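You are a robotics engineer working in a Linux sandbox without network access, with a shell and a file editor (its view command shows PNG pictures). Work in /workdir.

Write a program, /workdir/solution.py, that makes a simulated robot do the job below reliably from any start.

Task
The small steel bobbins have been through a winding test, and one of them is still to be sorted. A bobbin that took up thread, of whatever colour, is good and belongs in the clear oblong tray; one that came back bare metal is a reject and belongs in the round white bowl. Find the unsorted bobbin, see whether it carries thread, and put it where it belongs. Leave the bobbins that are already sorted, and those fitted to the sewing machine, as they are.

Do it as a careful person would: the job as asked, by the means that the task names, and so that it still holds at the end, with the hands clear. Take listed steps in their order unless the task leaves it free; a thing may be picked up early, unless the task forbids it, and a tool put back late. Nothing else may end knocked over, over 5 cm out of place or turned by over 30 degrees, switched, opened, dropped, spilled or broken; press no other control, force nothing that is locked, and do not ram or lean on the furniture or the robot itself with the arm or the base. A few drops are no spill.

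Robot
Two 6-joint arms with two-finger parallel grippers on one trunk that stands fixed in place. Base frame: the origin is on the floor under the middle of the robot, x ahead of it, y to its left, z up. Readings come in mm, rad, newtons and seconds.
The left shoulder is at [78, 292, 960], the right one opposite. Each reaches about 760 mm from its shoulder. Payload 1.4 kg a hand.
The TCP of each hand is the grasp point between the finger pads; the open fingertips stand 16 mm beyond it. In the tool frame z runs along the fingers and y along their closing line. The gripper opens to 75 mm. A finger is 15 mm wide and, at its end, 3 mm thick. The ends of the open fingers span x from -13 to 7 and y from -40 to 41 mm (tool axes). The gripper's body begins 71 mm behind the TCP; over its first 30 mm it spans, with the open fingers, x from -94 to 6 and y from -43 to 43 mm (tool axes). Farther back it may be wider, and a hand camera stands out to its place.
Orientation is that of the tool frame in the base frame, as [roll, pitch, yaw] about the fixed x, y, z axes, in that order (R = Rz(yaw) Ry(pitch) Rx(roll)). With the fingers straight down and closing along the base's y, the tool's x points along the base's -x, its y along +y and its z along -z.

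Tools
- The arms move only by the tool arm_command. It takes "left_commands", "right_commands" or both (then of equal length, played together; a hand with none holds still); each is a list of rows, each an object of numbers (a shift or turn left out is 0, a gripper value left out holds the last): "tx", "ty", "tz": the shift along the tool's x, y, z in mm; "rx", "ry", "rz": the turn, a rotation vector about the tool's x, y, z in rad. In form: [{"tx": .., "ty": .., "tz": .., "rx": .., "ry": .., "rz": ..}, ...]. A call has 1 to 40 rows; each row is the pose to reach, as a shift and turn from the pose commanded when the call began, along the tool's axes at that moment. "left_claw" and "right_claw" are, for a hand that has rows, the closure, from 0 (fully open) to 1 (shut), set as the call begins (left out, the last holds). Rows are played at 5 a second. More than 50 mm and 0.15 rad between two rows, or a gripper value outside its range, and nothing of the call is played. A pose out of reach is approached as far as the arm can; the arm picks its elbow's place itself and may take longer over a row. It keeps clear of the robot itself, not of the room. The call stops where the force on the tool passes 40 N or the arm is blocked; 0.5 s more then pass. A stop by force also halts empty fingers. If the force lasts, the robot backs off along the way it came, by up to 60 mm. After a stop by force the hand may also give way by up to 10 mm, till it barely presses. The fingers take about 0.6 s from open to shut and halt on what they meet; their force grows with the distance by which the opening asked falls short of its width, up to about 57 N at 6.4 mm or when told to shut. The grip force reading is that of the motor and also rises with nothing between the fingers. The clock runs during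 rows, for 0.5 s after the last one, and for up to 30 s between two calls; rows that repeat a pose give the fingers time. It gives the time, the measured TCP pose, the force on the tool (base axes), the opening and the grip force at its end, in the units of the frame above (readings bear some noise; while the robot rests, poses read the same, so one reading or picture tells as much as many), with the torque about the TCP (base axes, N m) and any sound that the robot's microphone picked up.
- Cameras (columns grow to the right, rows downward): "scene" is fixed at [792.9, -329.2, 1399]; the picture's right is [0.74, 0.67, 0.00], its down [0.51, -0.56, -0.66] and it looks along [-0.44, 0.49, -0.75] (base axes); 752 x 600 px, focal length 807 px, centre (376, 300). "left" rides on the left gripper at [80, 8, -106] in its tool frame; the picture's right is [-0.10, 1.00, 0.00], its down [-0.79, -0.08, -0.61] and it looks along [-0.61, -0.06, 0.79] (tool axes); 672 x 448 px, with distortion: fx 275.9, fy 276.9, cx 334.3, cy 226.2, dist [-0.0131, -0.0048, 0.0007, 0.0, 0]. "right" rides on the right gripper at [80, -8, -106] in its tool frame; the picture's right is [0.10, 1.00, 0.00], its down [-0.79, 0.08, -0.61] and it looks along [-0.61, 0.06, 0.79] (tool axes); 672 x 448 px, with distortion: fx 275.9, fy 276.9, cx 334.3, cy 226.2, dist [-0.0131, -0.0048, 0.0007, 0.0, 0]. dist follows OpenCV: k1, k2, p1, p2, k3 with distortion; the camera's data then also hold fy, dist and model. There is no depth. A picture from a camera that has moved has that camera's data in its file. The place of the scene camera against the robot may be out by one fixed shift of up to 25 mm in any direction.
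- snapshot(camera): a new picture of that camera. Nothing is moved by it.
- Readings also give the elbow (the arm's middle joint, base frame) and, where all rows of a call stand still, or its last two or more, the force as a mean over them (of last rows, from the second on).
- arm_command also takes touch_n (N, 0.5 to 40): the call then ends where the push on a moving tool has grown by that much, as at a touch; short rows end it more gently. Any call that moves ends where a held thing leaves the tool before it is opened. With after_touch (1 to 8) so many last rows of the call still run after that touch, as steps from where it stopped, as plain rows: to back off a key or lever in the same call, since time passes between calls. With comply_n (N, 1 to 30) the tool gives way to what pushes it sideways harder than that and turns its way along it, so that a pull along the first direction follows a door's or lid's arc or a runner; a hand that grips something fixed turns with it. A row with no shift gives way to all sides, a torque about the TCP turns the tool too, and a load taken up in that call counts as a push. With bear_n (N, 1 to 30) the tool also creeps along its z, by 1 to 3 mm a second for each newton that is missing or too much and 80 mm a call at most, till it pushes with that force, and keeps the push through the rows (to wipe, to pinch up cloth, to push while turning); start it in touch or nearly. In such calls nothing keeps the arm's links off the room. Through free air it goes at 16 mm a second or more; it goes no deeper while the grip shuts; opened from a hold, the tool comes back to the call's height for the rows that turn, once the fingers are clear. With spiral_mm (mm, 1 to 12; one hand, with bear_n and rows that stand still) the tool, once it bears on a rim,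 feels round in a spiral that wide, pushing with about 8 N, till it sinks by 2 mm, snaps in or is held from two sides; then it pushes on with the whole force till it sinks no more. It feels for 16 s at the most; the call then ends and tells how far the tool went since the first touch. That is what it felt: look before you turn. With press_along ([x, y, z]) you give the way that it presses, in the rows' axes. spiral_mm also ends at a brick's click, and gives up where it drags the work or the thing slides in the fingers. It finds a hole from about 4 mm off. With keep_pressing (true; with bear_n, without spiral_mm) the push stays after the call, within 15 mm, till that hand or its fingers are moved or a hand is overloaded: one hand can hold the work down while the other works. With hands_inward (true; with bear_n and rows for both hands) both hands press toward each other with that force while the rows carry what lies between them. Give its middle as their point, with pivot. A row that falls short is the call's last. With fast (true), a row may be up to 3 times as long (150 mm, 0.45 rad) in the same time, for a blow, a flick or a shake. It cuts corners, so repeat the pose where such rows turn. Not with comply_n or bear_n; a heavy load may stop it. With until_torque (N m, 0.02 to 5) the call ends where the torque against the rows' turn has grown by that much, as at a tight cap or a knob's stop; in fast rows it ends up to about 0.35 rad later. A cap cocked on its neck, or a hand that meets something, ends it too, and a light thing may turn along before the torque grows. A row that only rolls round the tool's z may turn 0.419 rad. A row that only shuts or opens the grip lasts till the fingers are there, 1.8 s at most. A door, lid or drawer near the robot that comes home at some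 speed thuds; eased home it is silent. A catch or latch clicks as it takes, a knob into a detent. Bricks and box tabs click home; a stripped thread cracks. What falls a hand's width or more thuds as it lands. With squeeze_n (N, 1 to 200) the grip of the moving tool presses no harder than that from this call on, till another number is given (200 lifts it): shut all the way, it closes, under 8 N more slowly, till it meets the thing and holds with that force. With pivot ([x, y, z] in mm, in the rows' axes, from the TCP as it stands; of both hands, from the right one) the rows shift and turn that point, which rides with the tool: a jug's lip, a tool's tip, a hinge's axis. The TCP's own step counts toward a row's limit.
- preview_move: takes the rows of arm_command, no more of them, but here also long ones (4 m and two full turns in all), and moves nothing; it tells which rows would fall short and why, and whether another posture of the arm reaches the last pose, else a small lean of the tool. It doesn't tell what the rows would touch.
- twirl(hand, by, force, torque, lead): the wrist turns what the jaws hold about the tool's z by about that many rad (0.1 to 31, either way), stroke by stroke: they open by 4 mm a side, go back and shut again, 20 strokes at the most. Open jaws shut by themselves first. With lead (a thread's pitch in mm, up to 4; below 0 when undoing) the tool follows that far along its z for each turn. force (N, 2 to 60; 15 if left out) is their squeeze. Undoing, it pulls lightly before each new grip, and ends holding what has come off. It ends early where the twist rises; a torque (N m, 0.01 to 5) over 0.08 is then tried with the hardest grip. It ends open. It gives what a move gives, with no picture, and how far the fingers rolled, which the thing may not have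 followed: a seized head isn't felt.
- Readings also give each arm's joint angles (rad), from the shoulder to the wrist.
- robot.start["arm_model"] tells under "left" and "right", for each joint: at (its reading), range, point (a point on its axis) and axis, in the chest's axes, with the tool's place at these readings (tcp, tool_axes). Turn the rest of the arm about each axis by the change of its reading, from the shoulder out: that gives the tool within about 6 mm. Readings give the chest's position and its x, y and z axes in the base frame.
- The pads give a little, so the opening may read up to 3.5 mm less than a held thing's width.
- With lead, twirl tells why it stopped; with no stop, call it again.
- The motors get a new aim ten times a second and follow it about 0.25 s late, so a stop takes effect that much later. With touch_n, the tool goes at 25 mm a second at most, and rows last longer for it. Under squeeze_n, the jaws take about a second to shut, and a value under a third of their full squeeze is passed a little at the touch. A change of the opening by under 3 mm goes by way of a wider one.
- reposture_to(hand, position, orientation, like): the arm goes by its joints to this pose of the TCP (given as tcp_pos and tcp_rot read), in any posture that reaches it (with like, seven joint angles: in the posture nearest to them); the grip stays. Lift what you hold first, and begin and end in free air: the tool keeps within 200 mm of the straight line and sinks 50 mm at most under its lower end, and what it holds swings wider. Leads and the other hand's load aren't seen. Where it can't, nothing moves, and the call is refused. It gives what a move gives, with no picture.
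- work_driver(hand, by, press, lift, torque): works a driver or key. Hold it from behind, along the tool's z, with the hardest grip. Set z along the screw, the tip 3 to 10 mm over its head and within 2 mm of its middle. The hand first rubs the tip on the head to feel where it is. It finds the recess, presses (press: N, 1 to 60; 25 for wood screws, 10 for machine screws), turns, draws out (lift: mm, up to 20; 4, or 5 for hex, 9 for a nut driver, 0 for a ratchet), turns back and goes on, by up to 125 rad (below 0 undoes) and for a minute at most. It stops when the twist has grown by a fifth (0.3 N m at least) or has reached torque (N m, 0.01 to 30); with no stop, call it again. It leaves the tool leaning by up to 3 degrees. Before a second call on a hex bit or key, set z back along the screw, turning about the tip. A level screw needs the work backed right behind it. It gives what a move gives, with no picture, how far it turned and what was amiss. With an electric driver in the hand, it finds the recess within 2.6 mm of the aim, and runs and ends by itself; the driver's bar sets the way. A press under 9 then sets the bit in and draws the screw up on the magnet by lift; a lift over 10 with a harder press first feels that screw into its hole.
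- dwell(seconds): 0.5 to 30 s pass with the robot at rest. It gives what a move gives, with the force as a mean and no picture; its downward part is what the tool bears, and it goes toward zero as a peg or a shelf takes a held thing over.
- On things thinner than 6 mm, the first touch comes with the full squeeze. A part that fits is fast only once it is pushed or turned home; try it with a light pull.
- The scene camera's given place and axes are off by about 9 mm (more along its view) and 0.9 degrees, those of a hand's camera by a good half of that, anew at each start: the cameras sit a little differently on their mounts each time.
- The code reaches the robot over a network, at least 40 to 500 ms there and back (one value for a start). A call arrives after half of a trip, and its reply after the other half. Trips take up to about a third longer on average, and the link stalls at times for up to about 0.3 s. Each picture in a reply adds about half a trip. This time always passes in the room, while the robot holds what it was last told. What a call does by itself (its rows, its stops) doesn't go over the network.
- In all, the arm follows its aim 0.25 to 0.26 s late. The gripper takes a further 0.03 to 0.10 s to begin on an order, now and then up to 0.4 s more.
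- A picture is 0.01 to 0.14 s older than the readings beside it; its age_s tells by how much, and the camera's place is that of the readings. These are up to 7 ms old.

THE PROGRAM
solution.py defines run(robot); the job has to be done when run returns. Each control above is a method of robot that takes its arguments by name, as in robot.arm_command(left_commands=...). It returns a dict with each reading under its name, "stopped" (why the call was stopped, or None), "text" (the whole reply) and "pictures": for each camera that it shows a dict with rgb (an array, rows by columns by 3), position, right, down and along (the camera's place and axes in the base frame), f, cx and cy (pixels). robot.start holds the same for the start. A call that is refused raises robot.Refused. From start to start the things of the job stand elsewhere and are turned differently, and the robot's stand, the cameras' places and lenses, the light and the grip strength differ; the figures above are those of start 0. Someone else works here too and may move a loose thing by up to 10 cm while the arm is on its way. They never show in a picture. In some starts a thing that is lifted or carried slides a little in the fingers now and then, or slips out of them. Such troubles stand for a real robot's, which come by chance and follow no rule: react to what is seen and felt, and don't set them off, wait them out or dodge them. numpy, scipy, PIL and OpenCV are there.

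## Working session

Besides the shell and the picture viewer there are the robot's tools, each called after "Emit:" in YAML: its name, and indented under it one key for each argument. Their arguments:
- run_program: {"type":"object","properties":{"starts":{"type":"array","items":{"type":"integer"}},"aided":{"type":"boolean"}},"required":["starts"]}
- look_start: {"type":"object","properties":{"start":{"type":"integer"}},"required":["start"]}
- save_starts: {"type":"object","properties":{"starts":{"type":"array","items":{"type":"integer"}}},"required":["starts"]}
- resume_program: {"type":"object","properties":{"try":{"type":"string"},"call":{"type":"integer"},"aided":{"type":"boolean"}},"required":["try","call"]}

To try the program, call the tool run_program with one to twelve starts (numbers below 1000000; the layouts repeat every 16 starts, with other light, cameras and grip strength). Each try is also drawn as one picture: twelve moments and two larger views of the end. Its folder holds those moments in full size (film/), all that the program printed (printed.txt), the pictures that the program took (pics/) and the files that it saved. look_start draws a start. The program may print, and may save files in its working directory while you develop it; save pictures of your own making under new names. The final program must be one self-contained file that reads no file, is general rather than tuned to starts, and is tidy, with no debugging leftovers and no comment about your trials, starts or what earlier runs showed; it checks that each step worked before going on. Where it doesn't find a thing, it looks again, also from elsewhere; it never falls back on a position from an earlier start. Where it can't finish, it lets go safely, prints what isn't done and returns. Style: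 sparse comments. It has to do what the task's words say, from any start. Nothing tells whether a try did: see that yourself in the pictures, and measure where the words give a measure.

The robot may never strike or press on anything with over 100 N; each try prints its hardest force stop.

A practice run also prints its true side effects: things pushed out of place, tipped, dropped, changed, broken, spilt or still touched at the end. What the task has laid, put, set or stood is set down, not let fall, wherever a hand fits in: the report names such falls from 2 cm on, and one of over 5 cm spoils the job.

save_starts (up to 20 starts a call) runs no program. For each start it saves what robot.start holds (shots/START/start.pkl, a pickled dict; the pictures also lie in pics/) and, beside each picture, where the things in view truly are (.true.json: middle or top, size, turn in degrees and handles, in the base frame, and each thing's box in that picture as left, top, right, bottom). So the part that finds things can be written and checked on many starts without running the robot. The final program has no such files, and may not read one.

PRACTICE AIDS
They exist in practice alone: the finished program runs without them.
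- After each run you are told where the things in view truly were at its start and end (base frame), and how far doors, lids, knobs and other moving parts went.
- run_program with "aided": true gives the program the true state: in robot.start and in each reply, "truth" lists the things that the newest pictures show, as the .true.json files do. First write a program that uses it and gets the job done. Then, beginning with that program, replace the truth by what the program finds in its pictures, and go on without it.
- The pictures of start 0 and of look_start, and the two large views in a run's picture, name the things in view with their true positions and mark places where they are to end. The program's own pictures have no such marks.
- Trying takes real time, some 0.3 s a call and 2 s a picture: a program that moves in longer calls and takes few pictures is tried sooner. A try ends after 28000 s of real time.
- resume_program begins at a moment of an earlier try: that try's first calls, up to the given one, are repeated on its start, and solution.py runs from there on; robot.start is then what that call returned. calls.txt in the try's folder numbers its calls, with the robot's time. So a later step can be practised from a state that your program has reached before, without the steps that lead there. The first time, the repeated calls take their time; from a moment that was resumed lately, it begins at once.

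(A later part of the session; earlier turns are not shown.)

Emit:
run_program:
  starts: [1,3,5,7,11,15]

```text
start 1: the program ran to its end; ended at 60 s after 33 calls; force stops 0; side effects: none; picture: runs/008_start1/film.png
truly, at the start (base frame, mm): empty bobbin middle [536.0, 70.0, 756.0], turned 95.0 degrees; bead bowl top [591.0, -23.0, 754.0], turned 16.0 degrees; bead bowl middle [591.0, -23.0, 771.0], turned 16.0 degrees; thread tension knob middle [666.0, -300.0, 924.0], turned to 135.0 degrees (shut 0.0, open 270.0); spindle cap middle [667.0, -349.0, 925.0], turned -90.0 degrees; top thread bobbin middle [675.0, -349.0, 924.0], turned -90.0 degrees; bobbin cover middle [684.0, -270.0, 802.0], slid to 0.0 (shut 0.0, open 34.0); dotted fabric piece middle [711.0, -236.0, 802.0]; floral fabric piece middle [712.0, -235.0, 800.0]
truly, at the end (base frame, mm): empty bobbin middle [597.0, -25.0, 760.0], turned 90.0 degrees; bead bowl top [591.0, -23.0, 754.0], turned 15.0 degrees; start and stop button middle [671.0, -400.0, 854.0], slid to -0.0 (shut 0.0, open 2.0)
truly, parts that move: thread tension knob turns from 0 (shut) to 270 (open) degrees: 135 at the start, 135 to 135 on the way, 135 at the end; bobbin cover slides from 0 (shut) to 34 (open) mm: 0 at the start, 0 to 0 on the way, 0 at the end; speed switch slides from 0 (shut) to 10 (open) mm: 0 at the start, 0 to 0 on the way, 0 at the end; sewing light button slides from 0 (shut) to 2 (open) mm: -0 at the start, -0 to -0 on the way, -0 at the end; start and stop button slides from 0 (shut) to 2 (open) mm: -0 at the start, -0 to -0 on the way, -0 at the end; presser foot slides from 0 (shut) to 7 (open) mm: 0.5 at the start, 0.5 to 0.5 on the way, 0.5 at the end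; needle bar slides from 0 (shut) to 15 (open) mm: 0.1 at the start, 0.1 to 0.1 on the way, 0.1 at the end
Done.

start 3: the program ran to its end; ended at 94 s after 50 calls; force stops 0; side effects: none; picture: runs/008_start3/film.png
truly, at the start (base frame, mm): empty bobbin middle [551.0, 116.0, 756.0], turned 147.0 degrees; bead bowl top [498.0, -195.0, 754.0], turned -73.0 degrees; bead bowl middle [498.0, -195.0, 771.0], turned -73.0 degrees; dotted fabric piece middle [711.0, -286.0, 802.0]; floral fabric piece middle [712.0, -285.0, 800.0]; sewing light button middle [684.0, -442.0, 930.0], slid to -0.0 (shut 0.0, open 2.0); sewing machine middle [714.0, -371.0, 879.0], turned -90.0 degrees; bobbin winder spindle middle [722.0, -432.0, 974.0], turned to -0.0 degrees (shut 0.0, open 360.0); marking chalk middle [648.0, 331.0, 753.0], turned -70.0 degrees; handwheel middle [716.0, -493.0, 908.0], turned to -0.0 degrees (shut 0.0, open 360.0); thimble middle [650.0, 240.0, 760.0], turned -90.0 degrees
truly, at the end (base frame, mm): empty bobbin middle [501.0, -193.0, 760.0], turned 122.0 degrees; bead bowl top [502.0, -194.0, 754.0], turned -73.0 degrees; bead bowl middle [502.0, -194.0, 771.0], turned -73.0 degrees; thread tension knob middle [666.0, -350.0, 924.0], turned to 135.0 degrees (shut 0.0, open 270.0); spindle cap middle [667.0, -399.0, 925.0], turned -90.0 degrees; top thread bobbin middle [675.0, -399.0, 924.0], turned -90.0 degrees; speed switch middle [678.0, -451.0, 905.0], slid to 0.0 (shut 0.0, open 10.0); sewing light button middle [684.0, -442.0, 930.0], slid to -0.0 (shut 0.0, open 2.0); start and stop button middle [671.0, -450.0, 854.0], slid to -0.0 (shut 0.0, open 2.0); marking chalk middle [648.0, 331.0, 753.0],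 turned -70.0 degrees; bobbin cover middle [684.0, -320.0, 802.0], slid to 0.0 (shut 0.0, open 34.0)
truly, parts that move: sewing light button slides from 0 (shut) to 2 (open) mm: -0 at the start, -0 to -0 on the way, -0 at the end; bobbin winder spindle turns from 0 (shut) to 360 (open) degrees: -0 at the start, -0 to -0 on the way, -0 at the end; handwheel turns from 0 (shut) to 360 (open) degrees: -0 at the start, -0 to -0 on the way, -0 at the end; sewing pedal turns from 0 (shut) to 10 (open) degrees: -0 at the start, -0 to -0 on the way, -0 at the end; thread tension knob turns from 0 (shut) to 270 (open) degrees: 135 at the start, 135 to 135 on the way, 135 at the end; speed switch slides from 0 (shut) to 10 (open) mm: 0 at the start, 0 to 0 on the way, 0 at the end; start and stop button slides from 0 (shut) to 2 (open) mm: -0 at the start, -0 to -0 on the way, -0 at the end; bobbin cover slides from 0 (shut) to 34 (open) mm: 0 at the start, 0 to 0 on the way, 0 at the end
Looking again: the bobbin is no longer where it was | Done.

start 5: the program ran to its end; ended at 56 s after 33 calls; force stops 0; side effects: none; picture: runs/008_start5/film.png
truly, at the start (base frame, mm): empty bobbin middle [525.0, -31.0, 756.0], turned 84.0 degrees; bead bowl top [573.0, -254.0, 754.0], turned 118.0 degrees; marking chalk middle [648.0, 331.0, 753.0], turned -70.0 degrees; bead bowl middle [573.0, -254.0, 771.0], turned 118.0 degrees; thimble middle [650.0, 240.0, 760.0], turned -90.0 degrees; green sewing button middle [726.0, 304.0, 755.0], turned -32.0 degrees; purple sewing button middle [746.0, 345.0, 755.0], turned -66.0 degrees; thread tension knob middle [666.0, -350.0, 924.0], turned to 135.0 degrees (shut 0.0, open 270.0); orange sewing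 button middle [746.0, 328.0, 755.0], turned -6.0 degrees; button tray middle [750.0, 310.0, 757.0], turned -90.0 degrees
truly, at the end (base frame, mm): empty bobbin middle [579.0, -256.0, 760.0], turned 62.0 degrees; bead bowl top [574.0, -254.0, 754.0], turned 118.0 degrees; bead bowl middle [574.0, -254.0, 771.0], turned 118.0 degrees; thread tension knob middle [666.0, -350.0, 924.0], turned to 135.0 degrees (shut 0.0, open 270.0); spindle cap middle [667.0, -399.0, 925.0], turned -90.0 degrees; top thread bobbin middle [675.0, -399.0, 924.0], turned -90.0 degrees; sewing light button middle [684.0, -442.0, 930.0], slid to -0.0 (shut 0.0, open 2.0); start and stop button middle [671.0, -450.0, 854.0], slid to -0.0 (shut 0.0, open 2.0); marking chalk middle [648.0, 331.0, 753.0], turned -70.0 degrees; bobbin cover middle [684.0, -320.0, 802.0], slid to 0.0 (shut 0.0, open 34.0)
truly, parts that move: thread tension knob turns from 0 (shut) to 270 (open) degrees: 135 at the start, 135 to 135 on the way, 135 at the end; bobbin cover slides from 0 (shut) to 34 (open) mm: 0 at the start, 0 to 0 on the way, 0 at the end; needle bar slides from 0 (shut) to 15 (open) mm: 0.1 at the start, 0.1 to 0.1 on the way, 0.1 at the end; presser foot slides from 0 (shut) to 7 (open) mm: 0.5 at the start, 0.5 to 0.5 on the way, 0.5 at the end; presser foot lever turns from 0 (shut) to 75 (open) degrees: -0 at the start, -0 to -0 on the way, -0 at the end; start and stop button slides from 0 (shut) to 2 (open) mm: -0 at the start, -0 to -0 on the way, -0 at the end; speed switch slides from 0 (shut) to 10 (open) mm: 0 at the start, 0 to 0 on the way, 0 at the end; sewing light button slides from 0 (shut) to 2 (open) mm: -0 at the start, -0 to -0 on the way, -0 at the end
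Done.

start 7: the program ran to its end; ended at 90 s after 54 calls; force stops 0; side effects: none; picture: runs/008_start7/film.png
truly, at the start (base frame, mm): empty bobbin middle [581.0, 193.0, 756.0], turned 103.0 degrees; bead bowl top [608.0, -108.0, 754.0], turned 145.0 degrees; bead bowl middle [608.0, -108.0, 771.0], turned 145.0 degrees; thread tension knob middle [716.0, -300.0, 924.0], turned to 135.0 degrees (shut 0.0, open 270.0)
truly, at the end (base frame, mm): empty bobbin middle [615.0, -112.0, 760.0], turned 65.0 degrees; bead bowl top [611.0, -111.0, 754.0], turned 145.0 degrees
truly, parts that move: thread tension knob turns from 0 (shut) to 270 (open) degrees: 135 at the start, 135 to 135 on the way, 135 at the end; bobbin cover slides from 0 (shut) to 34 (open) mm: 0 at the start, 0 to 0 on the way, 0 at the end; needle bar slides from 0 (shut) to 15 (open) mm: 0.1 at the start, 0.1 to 0.1 on the way, 0.1 at the end; presser foot slides from 0 (shut) to 7 (open) mm: 0.5 at the start, 0.5 to 0.5 on the way, 0.5 at the end; presser foot lever turns from 0 (shut) to 75 (open) degrees: -0 at the start, -0 to -0 on the way, -0 at the end
Done.

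start 11: the program ran to its end; ended at 80 s after 40 calls; force stops 0; side effects: none; picture: runs/008_start11/film.png
truly, at the start (base frame, mm): empty bobbin middle [607.0, 100.0, 756.0], turned 118.0 degrees; bead bowl top [541.0, -55.0, 754.0], turned -99.0 degrees; bead bowl middle [541.0, -55.0, 771.0], turned -99.0 degrees
truly, at the end (base frame, mm): empty bobbin middle [546.0, -62.0, 760.0], turned 92.0 degrees; bead bowl top [541.0, -55.0, 754.0], turned -99.0 degrees; thread tension knob middle [716.0, -350.0, 924.0], turned to 135.0 degrees (shut 0.0, open 270.0); spindle cap middle [717.0, -399.0, 925.0], turned -90.0 degrees
truly, parts that move: thread tension knob turns from 0 (shut) to 270 (open) degrees: 135 at the start, 135 to 135 on the way, 135 at the end; bobbin cover slides from 0 (shut) to 34 (open) mm: 0 at the start, 0 to 0 on the way, 0 at the end; presser foot slides from 0 (shut) to 7 (open) mm: 0.5 at the start, 0.5 to 0.5 on the way, 0.5 at the end; presser foot lever turns from 0 (shut) to 75 (open) degrees: -0 at the start, -0 to -0 on the way, -0 at the end; needle bar slides from 0 (shut) to 15 (open) mm: 0.1 at the start, 0.1 to 0.1 on the way, 0.1 at the end
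Looking again: the bobbin is no longer where it was | Done.

start 15: the program ran to its end; ended at 90 s after 55 calls; force stops 0; side effects: none; picture: runs/008_start15/film.png
truly, at the start (base frame, mm): empty bobbin middle [633.0, 125.0, 756.0], turned 152.0 degrees; bead bowl top [638.0, -140.0, 754.0], turned 89.0 degrees; bead bowl middle [638.0, -140.0, 771.0], turned 89.0 degrees; thread tension knob middle [716.0, -250.0, 924.0], turned to 135.0 degrees (shut 0.0, open 270.0); spindle cap middle [717.0, -299.0, 925.0], turned -90.0 degrees
truly, at the end (base frame, mm): empty bobbin middle [642.0, -141.0, 760.0], turned 117.0 degrees; bead bowl top [638.0, -140.0, 754.0], turned 89.0 degrees
truly, parts that move: thread tension knob turns from 0 (shut) to 270 (open) degrees: 135 at the start, 135 to 135 on the way, 135 at the end; bobbin cover slides from 0 (shut) to 34 (open) mm: 0 at the start, 0 to 0 on the way, 0 at the end; needle bar slides from 0 (shut) to 15 (open) mm: 0.1 at the start, 0.1 to 0.1 on the way, 0.1 at the end; presser foot slides from 0 (shut) to 7 (open) mm: 0.5 at the start, 0.5 to 0.5 on the way, 0.5 at the end; presser foot lever turns from 0 (shut) to 75 (open) degrees: -0 at the start, -0 to -0 on the way, -0 at the end; bobbin winder spindle turns from 0 (shut) to 360 (open) degrees: -0 at the start, -0 to -0 on the way, -0 at the end; thread take-up lever turns from 0 (shut) to 60 (open) degrees: 0 at the start, 0 to 0 on the way, 0 at the end
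Done.
```

```bash
cd /workdir; ls; wc -l vis.py main.py dbg.py; cat vis.py
```

```text
c.py
dbg.py
exlib.py
f.py
g.py
kin.py
main.py
mont.py
o.pkl
pics
runs
shots
solution.py
start0
t1.py
t2.py
t3.py
t4.py
t5.py
t6.py
tile.py
tr.py
v
vis.py
z.py
  388 vis.py
  494 main.py
   34 dbg.py
  916 total
import copy
import itertools

import cv2
import numpy as np
from numpy.lib.stride_tricks import sliding_window_view
from scipy.ndimage import gaussian_filter1d
from scipy.optimize import least_squares
from scipy.spatial.transform import Rotation

UP = np.array([0.0, 0.0, 1.0])
TABLE_Z = 750.0
WORK_AREA = (230.0, 900.0, -480.0, 520.0)

BOBBIN_R, BOBBIN_H, FLANGE = 10.25, 11.4, 0.25
HUB_R, BORE_R, HOLES, HOLE_RING, HOLE_R = 3.45, 2.6, 7, 7.0, 2.15
THREAD_RADII = (6.0, 7.5, 9.0)
BOWL_R, BOWL_H, BOWL_FLOOR = 49.0, 41.0, 4.0
LEAST_MATCH = 0.4
WIDE_RANGES, CLOSE_RANGES = (0.82, 0.88, 0.94, 1.0, 1.06, 1.13, 1.2), (0.96, 1.0, 1.04)

ARM_FOOT = {"left": np.array([60.0, 300.0]), "right": np.array([60.0, -300.0])}
SHOULDER_Z, SHOULDER_OUT, WRIST_LINK = 960.0, 20.0, 74.0
EASY_STRETCH, FULL_STRETCH = 494.0, 508.0
LEAST_TILT, EASY_TILT, MOST_TILT = 22.0, 36.0, 46.0
RELAY_COST = 35.0
ROW_KEYS = ("tx", "ty", "tz", "rx", "ry", "rz")
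LOOKOUTS = ((400, 200, 190, 15), (400, 20, 190, 15), (520, 170, 150, 28), (500, 0, 150, 28))

# Points in tool axes: the wrist's middle, the lowest corner of the fingers, a held bobbin's middle.
WRIST, TIP, HELD = np.array([-44.0, 0, -166.0]), np.array([7.0, 0, 16.0]), np.array([2.5, 0, 14.0])
TIP_HEIGHT, CARRY = 2.0, 62.0
WIDE, NARROW, LEAST_HELD, SQUEEZE = 75.0, 42.0, 5.0, 20.0


def unit(v):
    return v / np.linalg.norm(v, axis=-1, keepdims=True)


def across(axis):
    a = unit(np.cross(axis, [1.0, 0, 0] if abs(axis[0]) < 0.8 else [0, 1.0, 0]))
    return a, np.cross(axis, a)


def flat_dist(a, b):
    return float(np.hypot(a[0] - b[0], a[1] - b[1]))


def area_around(point, radius):
    return point[0] - radius, point[0] + radius, point[1] - radius, point[1] + radius


def blur(image, sigma):
    return cv2.GaussianBlur(image, (0, 0), sigma)


def ring_kernel(inner, outer):
    r = np.hypot(*np.mgrid[-int(outer):int(outer) + 1, -int(outer):int(outer) + 1])
    k = ((r >= inner) & (r <= outer)).astype(np.float32)
    return k / k.sum()


def peaks(score, least, spacing, most):
    score, found = score.copy(), []
    while len(found) < most and score.max() > least:
        i, j = np.unravel_index(score.argmax(), score.shape)
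        found.append((i, j))
        cv2.circle(score, (int(j), int(i)), int(spacing), -1e3, -1)
    return found


class View:
    """A picture and its camera, in the base frame as the robot reads it."""

    def __init__(self, pic):
        self.rgb = np.asarray(pic["rgb"], np.float32)
        self.grey = self.rgb.mean(2)
        self.pos = np.array(pic["position"], float)
        self.axes = np.array([pic["right"], pic["down"], pic["along"]], float)
        self.f = np.array([pic["f"], pic.get("fy", pic["f"])], float)
        self.c = np.array([pic["cx"], pic["cy"]], float)
        self.dist = np.array(pic.get("dist", np.zeros(5)), float)
        self.free = np.ones(self.grey.shape, np.float32)
        self.table = self._table_colour()

    def _table_colour(self):
        _, colours, seen = self.from_above(TABLE_Z, 6.0)
        shades = colours[seen] if seen.sum() > 50 else self.rgb.reshape(-1, 3)
        grey = shades.mean(1)
        return np.median(shades[grey >= np.percentile(grey, 60)], 0) + 1

    def _bend(self, xy):
        k1, k2, p1, p2, k3 = self.dist
        x, y = xy[..., 0], xy[..., 1]
        r2 = np.minimum(x * x + y * y, 3.0)
        g = r2 * (k1 + r2 * (k2 + r2 * k3))
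        return np.stack([x * g + 2 * p1 * x * y + p2 * (r2 + 2 * x * x),
                         y * g + p1 * (r2 + 2 * y * y) + 2 * p2 * x * y], -1)

    def scale(self, p):
        """Pixels per millimetre at p."""
        return self.f[0] / max((p - self.pos) @ self.axes[2], 30.0)

    def pixel(self, p):
        q = (p - self.pos) @ self.axes.T
        xy = np.clip(q[..., :2] / np.maximum(q[..., 2:], 1e-3), -3, 3)
        return (xy + self._bend(xy)) * self.f + self.c

    def ray(self, uv):
        xy = seen = (np.asarray(uv, float) - self.c) / self.f
        for _ in range(4):
            xy = seen - self._bend(xy)
        return unit(np.concatenate([xy, np.ones_like(xy[..., :1])], -1) @ self.axes)

    def sample(self, image, uv):
        uv = uv.astype(np.float32)
        return cv2.remap(image, uv[..., 0], uv[..., 1], cv2.INTER_LINEAR)

    def from_above(self, z, step, area=WORK_AREA):
        """The level z as a map: its points, their colours, and which of them are in view."""
        x, y = np.meshgrid(np.arange(area[0], area[1], step), np.arange(area[2], area[3], step),
                           indexing="ij")
        points = np.dstack([x, y, np.full_like(x, z)])
        uv = self.pixel(points)
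        return points, self.sample(self.rgb, uv), self.sample(self.free, uv) > 0.99


def range_ratio(view, point, z):
    return (view.pos[2] - point[2]) / max(view.pos[2] - z, 1.0)


def on_level(view, point, z):
    """Where the line of sight through the point meets the level z."""
    return view.pos + (point - view.pos) / max(range_ratio(view, point, z), 0.1)


def like_table(colours, table):
    ratio = colours / table
    return (ratio.mean(-1) > 0.45) & (np.ptp(ratio, axis=-1) < 0.16 * ratio.mean(-1))


def small_things(view, area, step=1.5):
    """Bobbin-sized spots that stand alone on the table, as (point, clutter around it)."""
    points, colours, seen = view.from_above(TABLE_Z + BOBBIN_H / 2, step, area)
    if seen.sum() < 500:
        return []
    colours[~seen] = np.median(colours[seen], 0)
    ground = cv2.medianBlur(colours.astype(np.uint8), 41).astype(np.float32) + 1
    change = colours / ground - 1
    odd = np.abs(change.mean(2)) + 1.5 * np.ptp(change, axis=2)
    odd = np.clip((odd - 0.07) / 0.25, 0, 1) * seen
    inside = cv2.filter2D(odd, -1, ring_kernel(0, 10 / step))
    around = cv2.filter2D(odd, -1, ring_kernel(22 / step, 38 / step))
    score = (inside - 1.5 * around) * (seen & like_table(ground, view.table))
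    found = []
    for k in peaks(score, 0.15, 20 / step, 8):
        spot = points[k]
        for _ in range(3):
            weight = odd ** 2 * (np.linalg.norm(points - spot, axis=2) < 19) + 1e-12
            spot = np.tensordot(weight, points, 2) / weight.sum()
        found.append((spot, float(around[k])))
    return found


def bobbin_layers(rays, eye, centre, axis, spin, core, soft):
    """How much of each ray meets the bore, the near flange, the core, the far flange and the rims."""
    frame = np.array([*across(axis), axis])
    o, d = (frame @ (eye - centre)).tolist(), rays @ frame.T.astype(np.float32)
    side = 1.0 if o[2] >= 0 else -1.0
    height, foot = side * o[2], o[0] + 1j * o[1]
    dz = side * d[..., 2]
    slope = (d[..., 0] + 1j * d[..., 1]) / np.where(np.abs(dz) < 1e-4, 1e-4, dz)
    nearest = height - (foot * slope.conj()).real / np.maximum(np.abs(slope) ** 2, 1e-9)

    def at(h):
        return foot + slope * (h - height)

    def within(radius, low, high):
        return radius - np.abs(at(np.clip(nearest, low, high)))

    def cover(depth):
        return np.clip(0.5 + depth / soft, 0, 1)

    def flange(h):
        p, pitch = at(h) * complex(np.exp(-1j * spin)), 2 * np.pi / HOLES
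        hole = np.abs(p - HOLE_RING * np.exp(1j * pitch * np.round(np.angle(p) / pitch)))
        return cover(np.minimum(within(BOBBIN_R, h - FLANGE, h + FLANGE), hole - HOLE_R))

    h = BOBBIN_H / 2 - FLANGE
    near, body, far = flange(h), cover(within(core, -h, h)), flange(-h)
    bore = cover(BORE_R - np.abs(at(h)))
    rim_near, rim_far = [cover(np.abs(at(k)) - BOBBIN_R + 0.5) for k in (h, -h)]
    far = far * (1 - near) * (1 - body)
    return np.dstack([near * bore, near * (1 - bore - rim_near), (1 - near) * body, far * (1 - rim_far),
                      near * rim_near + far * rim_far]).astype(np.float32)


class BobbinFit:
    """Lays a drawn bobbin over the picture; the colours of its parts are left free."""

    def __init__(self, view, centre, axis=UP, core=HUB_R):
        self.view, self.core = view, core
        self.centre, self.axis, self.spin = np.array(centre, float), np.array(axis, float), 0.0
        self.match = 0.0

    def _window(self, step, reach, fine=1):
        """Points of a square around the centre that faces the camera."""
        half = int(reach / step)
        ticks = ((np.arange((2 * half + 1) * fine) + 0.5) / fine - 0.5 - half) * step
        a, b = across(unit(self.centre - self.view.pos))
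        return self.centre + ticks[:, None, None] * a + ticks[None, :, None] * b

    def _cut(self, least_step):
        view = self.view
        self.grain = 1 / view.scale(self.centre)
        self.step = max(least_step, 0.8 * self.grain)
        uv = view.pixel(self._window(self.step, 16.0))
        self.rays = unit(self._window(self.step, 16.0, 2) - view.pos).astype(np.float32)
        x, y = np.meshgrid(*[np.linspace(-1, 1, len(uv), dtype=np.float32)] * 2)
        self.weight = view.sample(view.free, uv) * (x * x + y * y < 1.1)
        self.shading = np.dstack([x * 0 + 1, x, y, np.exp(-2.5 * (x * x + y * y))])
        self.patch = self._flat(view.sample(view.rgb, uv))

    def _flat(self, image):
        return (image * self.weight[..., None]).reshape(self.weight.size, -1).astype(float)

    def _basis(self, centre, axis, spin, core=None):
        layers = bobbin_layers(self.rays, self.view.pos, centre, axis, spin, core or self.core,
                               0.6 * self.step)
        layers = cv2.resize(layers, self.weight.shape, interpolation=cv2.INTER_AREA)
        layers = blur(layers, 0.65 * self.grain / self.step)
        solid = layers.sum(2)
        halo = blur(solid, 1.1 * self.grain / self.step) - solid
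        return self._flat(np.dstack([layers, halo, self.shading[..., ::-1] * (1 - solid[..., None])]))

    def _misfit(self, basis):
        colours = np.linalg.solve(basis.T @ basis + 1e-3 * np.eye(basis.shape[1]), basis.T @ self.patch)
        return (basis @ colours - self.patch).ravel()

    def search(self, ranges, axes=None, slack=7.0):
        """Tries every shift within the slack at each range, axis and turn."""
        view = self.view
        self._cut(0.9)
        if self.weight.mean() < 0.3:
            return self
        n = len(self.weight)
        points = self._window(self.step, 16.0 + slack)
        uv = view.pixel(points)
        wide, free = view.sample(view.rgb, uv), view.sample(view.free, uv) > 0.99
        wide[~free] = np.median(wide[free], 0)
        shifted = sliding_window_view(wide, (n, n), (0, 1)) * self.weight
        count = len(shifted)
        shifted = shifted.reshape(-1, n * n).astype(float)
        smooth = np.linalg.qr(self._flat(self.shading[..., :3]))[0]
        shifted -= shifted @ smooth @ smooth.T
        best, middle = -1.0, self.centre
        for scale in ranges:
            for axis in [self.axis] if axes is None else axes:
                for spin in np.arange(5) * 2 * np.pi / HOLES / 5:
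                    basis = self._basis(view.pos + scale * (middle - view.pos), axis, spin)[:, :-3]
                    parts = np.linalg.qr(basis - smooth @ (smooth.T @ basis))[0]
                    gain = np.square(shifted @ parts).reshape(count * count, -1).sum(1)
                    k = gain.argmax()
                    if gain[k] > best:
                        best, spot = gain[k], points[k // count + n // 2, k % count + n // 2]
                        self.centre, self.axis, self.spin = view.pos + scale * (spot - view.pos), axis, spin
        self._cut(0.9)
        return self._judge()

    def _judge(self):
        """Sets match: how much better the drawing explains the detail than a plain lump would."""
        def detail(flat):
            image, w = flat.reshape(*self.weight.shape, 3), np.dstack([self.weight] * 3)
            sigma = max(2.5, 1.5 * self.grain) / self.step
            return np.square(image - w * blur(image, sigma) / (blur(w, sigma) + 1e-6)).sum()

        lump = self._basis(self.centre, self.axis, self.spin, BOBBIN_R)
        plain = detail(self._misfit(np.column_stack([lump[:, :5].sum(1), lump[:, 5:]])))
        self.misfit = detail(self._misfit(self._basis(self.centre, self.axis, self.spin)))
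        self.match = float((plain - self.misfit) / (plain + 3e-4 * np.square(self.patch).sum() + 1.0))
        return self

    def stands_clear(self):
        """Whether the ground is of one shade all round."""
        rings = (self.shading[..., 3] < np.exp(-2.5 * 0.85)) & (self.weight > 0.99)
        grey = self.patch[rings.ravel()].mean(1)
        return self.weight.mean() > 0.55 and np.percentile(grey, 15) > 0.55 * np.percentile(grey, 85)

    def refine(self, lean=0.08):
        self._cut(0.5)
        sight = self.centre - self.view.pos
        shifts = np.array([*np.array(across(unit(sight))) * self.grain, 0.04 * sight])
        tilts = 0.06 * np.array(across(self.axis))
        stiff = np.array([0.02, 0.02, 0.15, 0.06 / lean, 0.06 / lean, 0.05]) ** 2

        def pose(x):
            return self.centre + x[:3] @ shifts, unit(self.axis + x[3:5] @ tilts), self.spin + 0.1 * x[5]

        def error(x):
            return self._misfit(self._basis(*pose(x)))

        x = np.zeros(6)
        now = error(x)
        for _ in range(10):
            slopes = np.array([error(x + e) - now for e in 0.1 * np.eye(6)]) / 0.1
            prior = stiff * (now @ now) / 60 + 1e-6
            step = -np.linalg.solve(slopes @ slopes.T + np.diag(prior), slopes @ now + prior * x)
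            step /= max(1.0, np.abs(step).max() / 2)
            new = error(x + step)
            if new @ new + prior @ (x + step) ** 2 >= now @ now + prior @ x ** 2:
                break
            x, now = x + step, new
            if np.abs(step).max() < 0.04:
                break
        self.centre, self.axis, self.spin = pose(x)
        return self._judge()


def bowl_guesses(view, area, step=2.0):
    """Centres of round rims of about the bowl's size."""
    points, colours, seen = view.from_above(TABLE_Z + BOWL_H, step / 2, area)
    points, seen = points[::2, ::2], cv2.erode(seen.astype(np.uint8), np.ones((7, 7)))[::2, ::2] > 0
    shade = blur(np.log(colours + 20), 1.0)
    gx, gy = np.gradient(shade, axis=(0, 1))
    even, odd, power = [(blur(g.sum(2), 1.0))[::2, ::2]
                        for g in (gx * gx - gy * gy, 2 * gx * gy, gx * gx + gy * gy)]
    even, odd = [g / (power + 1.5e-4) * seen for g in (even, odd)]
    best = np.zeros(seen.shape, np.float32)
    for radius in BOWL_R * np.array([0.88, 0.94, 1.0, 1.06, 1.12]):
        ring = ring_kernel((radius - 2) / step, (radius + 2) / step)
        half = len(ring) // 2
        angle = 2 * np.arctan2(*np.mgrid[-half:half + 1, -half:half + 1][::-1])
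        best = np.maximum(best, cv2.filter2D(even, -1, ring * np.cos(angle), borderType=0)
                          + cv2.filter2D(odd, -1, ring * np.sin(angle), borderType=0))
    return [(points[k], float(best[k])) for k in peaks(best, 0.2, 40 / step, 4)]


def fit_rim(view, guess, axis=UP):
    """Fits the bowl's rim near a guess: centre, axis, and the shares of it found and in view."""
    centre, angles = np.array(guess, float), np.linspace(0, 2 * np.pi, 120, endpoint=False)
    shade, prior = blur(np.log(view.grey + 20), 0.7), axis

    def rim(centre, axis, radius=BOWL_R):
        a, b = across(axis)
        return view.pixel(centre + radius * (np.outer(np.cos(angles), a) + np.outer(np.sin(angles), b)))

    for reach in (6.0, 4.0, 3.0, 2.5):
        uv, scale = rim(centre, axis), view.scale(centre)
        along = np.roll(uv, -1, 0) - np.roll(uv, 1, 0)
        out = unit(along + 1e-9) @ [[0, -1], [1, 0]]
        out *= np.sign(np.sum(out * (uv - uv.mean(0))))
        offsets = np.arange(-1, 1.001, 0.05) * max(reach * scale, 3.0)
        probes = uv[:, None] + out[:, None] * offsets[:, None]
        usable = view.sample(view.free, probes).min(1) > 0.99
        edges = np.abs(np.gradient(view.sample(shade, probes), offsets, axis=1))
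        edges = gaussian_filter1d(edges, 1.0, axis=0, mode="wrap")
        strong = edges.max(1)
        found = offsets[edges.argmax(1)]
        good = usable & (strong > 0.008) & (np.abs(found) < offsets[-2])
        if good.sum() < 30:
            return centre, axis, 0.0, 0.0
        marks, tilts = uv + out * found[:, None], np.array(across(axis))

        def gaps(x):
            turned = unit(axis + x[3:] @ tilts)
            miss = np.sum((rim(centre + x[:3], turned) - marks) * out, 1)[good]
            return np.r_[miss / max(0.6 * scale, 0.6), (turned - prior) / 0.03, (centre + x[:3] - guess) / 25]

        fit = least_squares(gaps, np.zeros(5), loss="soft_l1", x_scale=[1, 1, 1, 0.02, 0.02])
        centre, axis = centre + fit.x[:3], unit(axis + fit.x[3:] @ tilts)
    return centre, axis, (np.abs(fit.fun[:-6]) < 2).sum() / len(angles), usable.mean()


def fingertip_pixel(view, expected):
    """The end of the dark finger that points up the picture near the expected pixel."""
    corner = np.round(expected) - 30
    fine = np.dstack(np.meshgrid(*[np.arange(0, 64, 0.25)] * 2)) + corner
    grey = view.sample(view.grey, fine)
    dark, light = np.percentile(grey[-60:], 8), np.median(grey)
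    if light < 1.6 * dark + 10:
        return None
    labels = cv2.connectedComponents((grey < 0.55 * dark + 0.45 * light).astype(np.uint8))[1]
    finger = labels == labels[-1, grey[-1].argmin()]
    rows = np.flatnonzero(finger.any(1))
    if not 8 < rows[0] < 220 or finger[rows[0]:rows[0] + 16].sum(1).max() > 48:
        return None
    end = slice(rows[0] + 4, rows[0] + 12)
    return np.array([fine[end][finger[end]][:, 0].mean(), fine[rows[0], 0, 1]])
```

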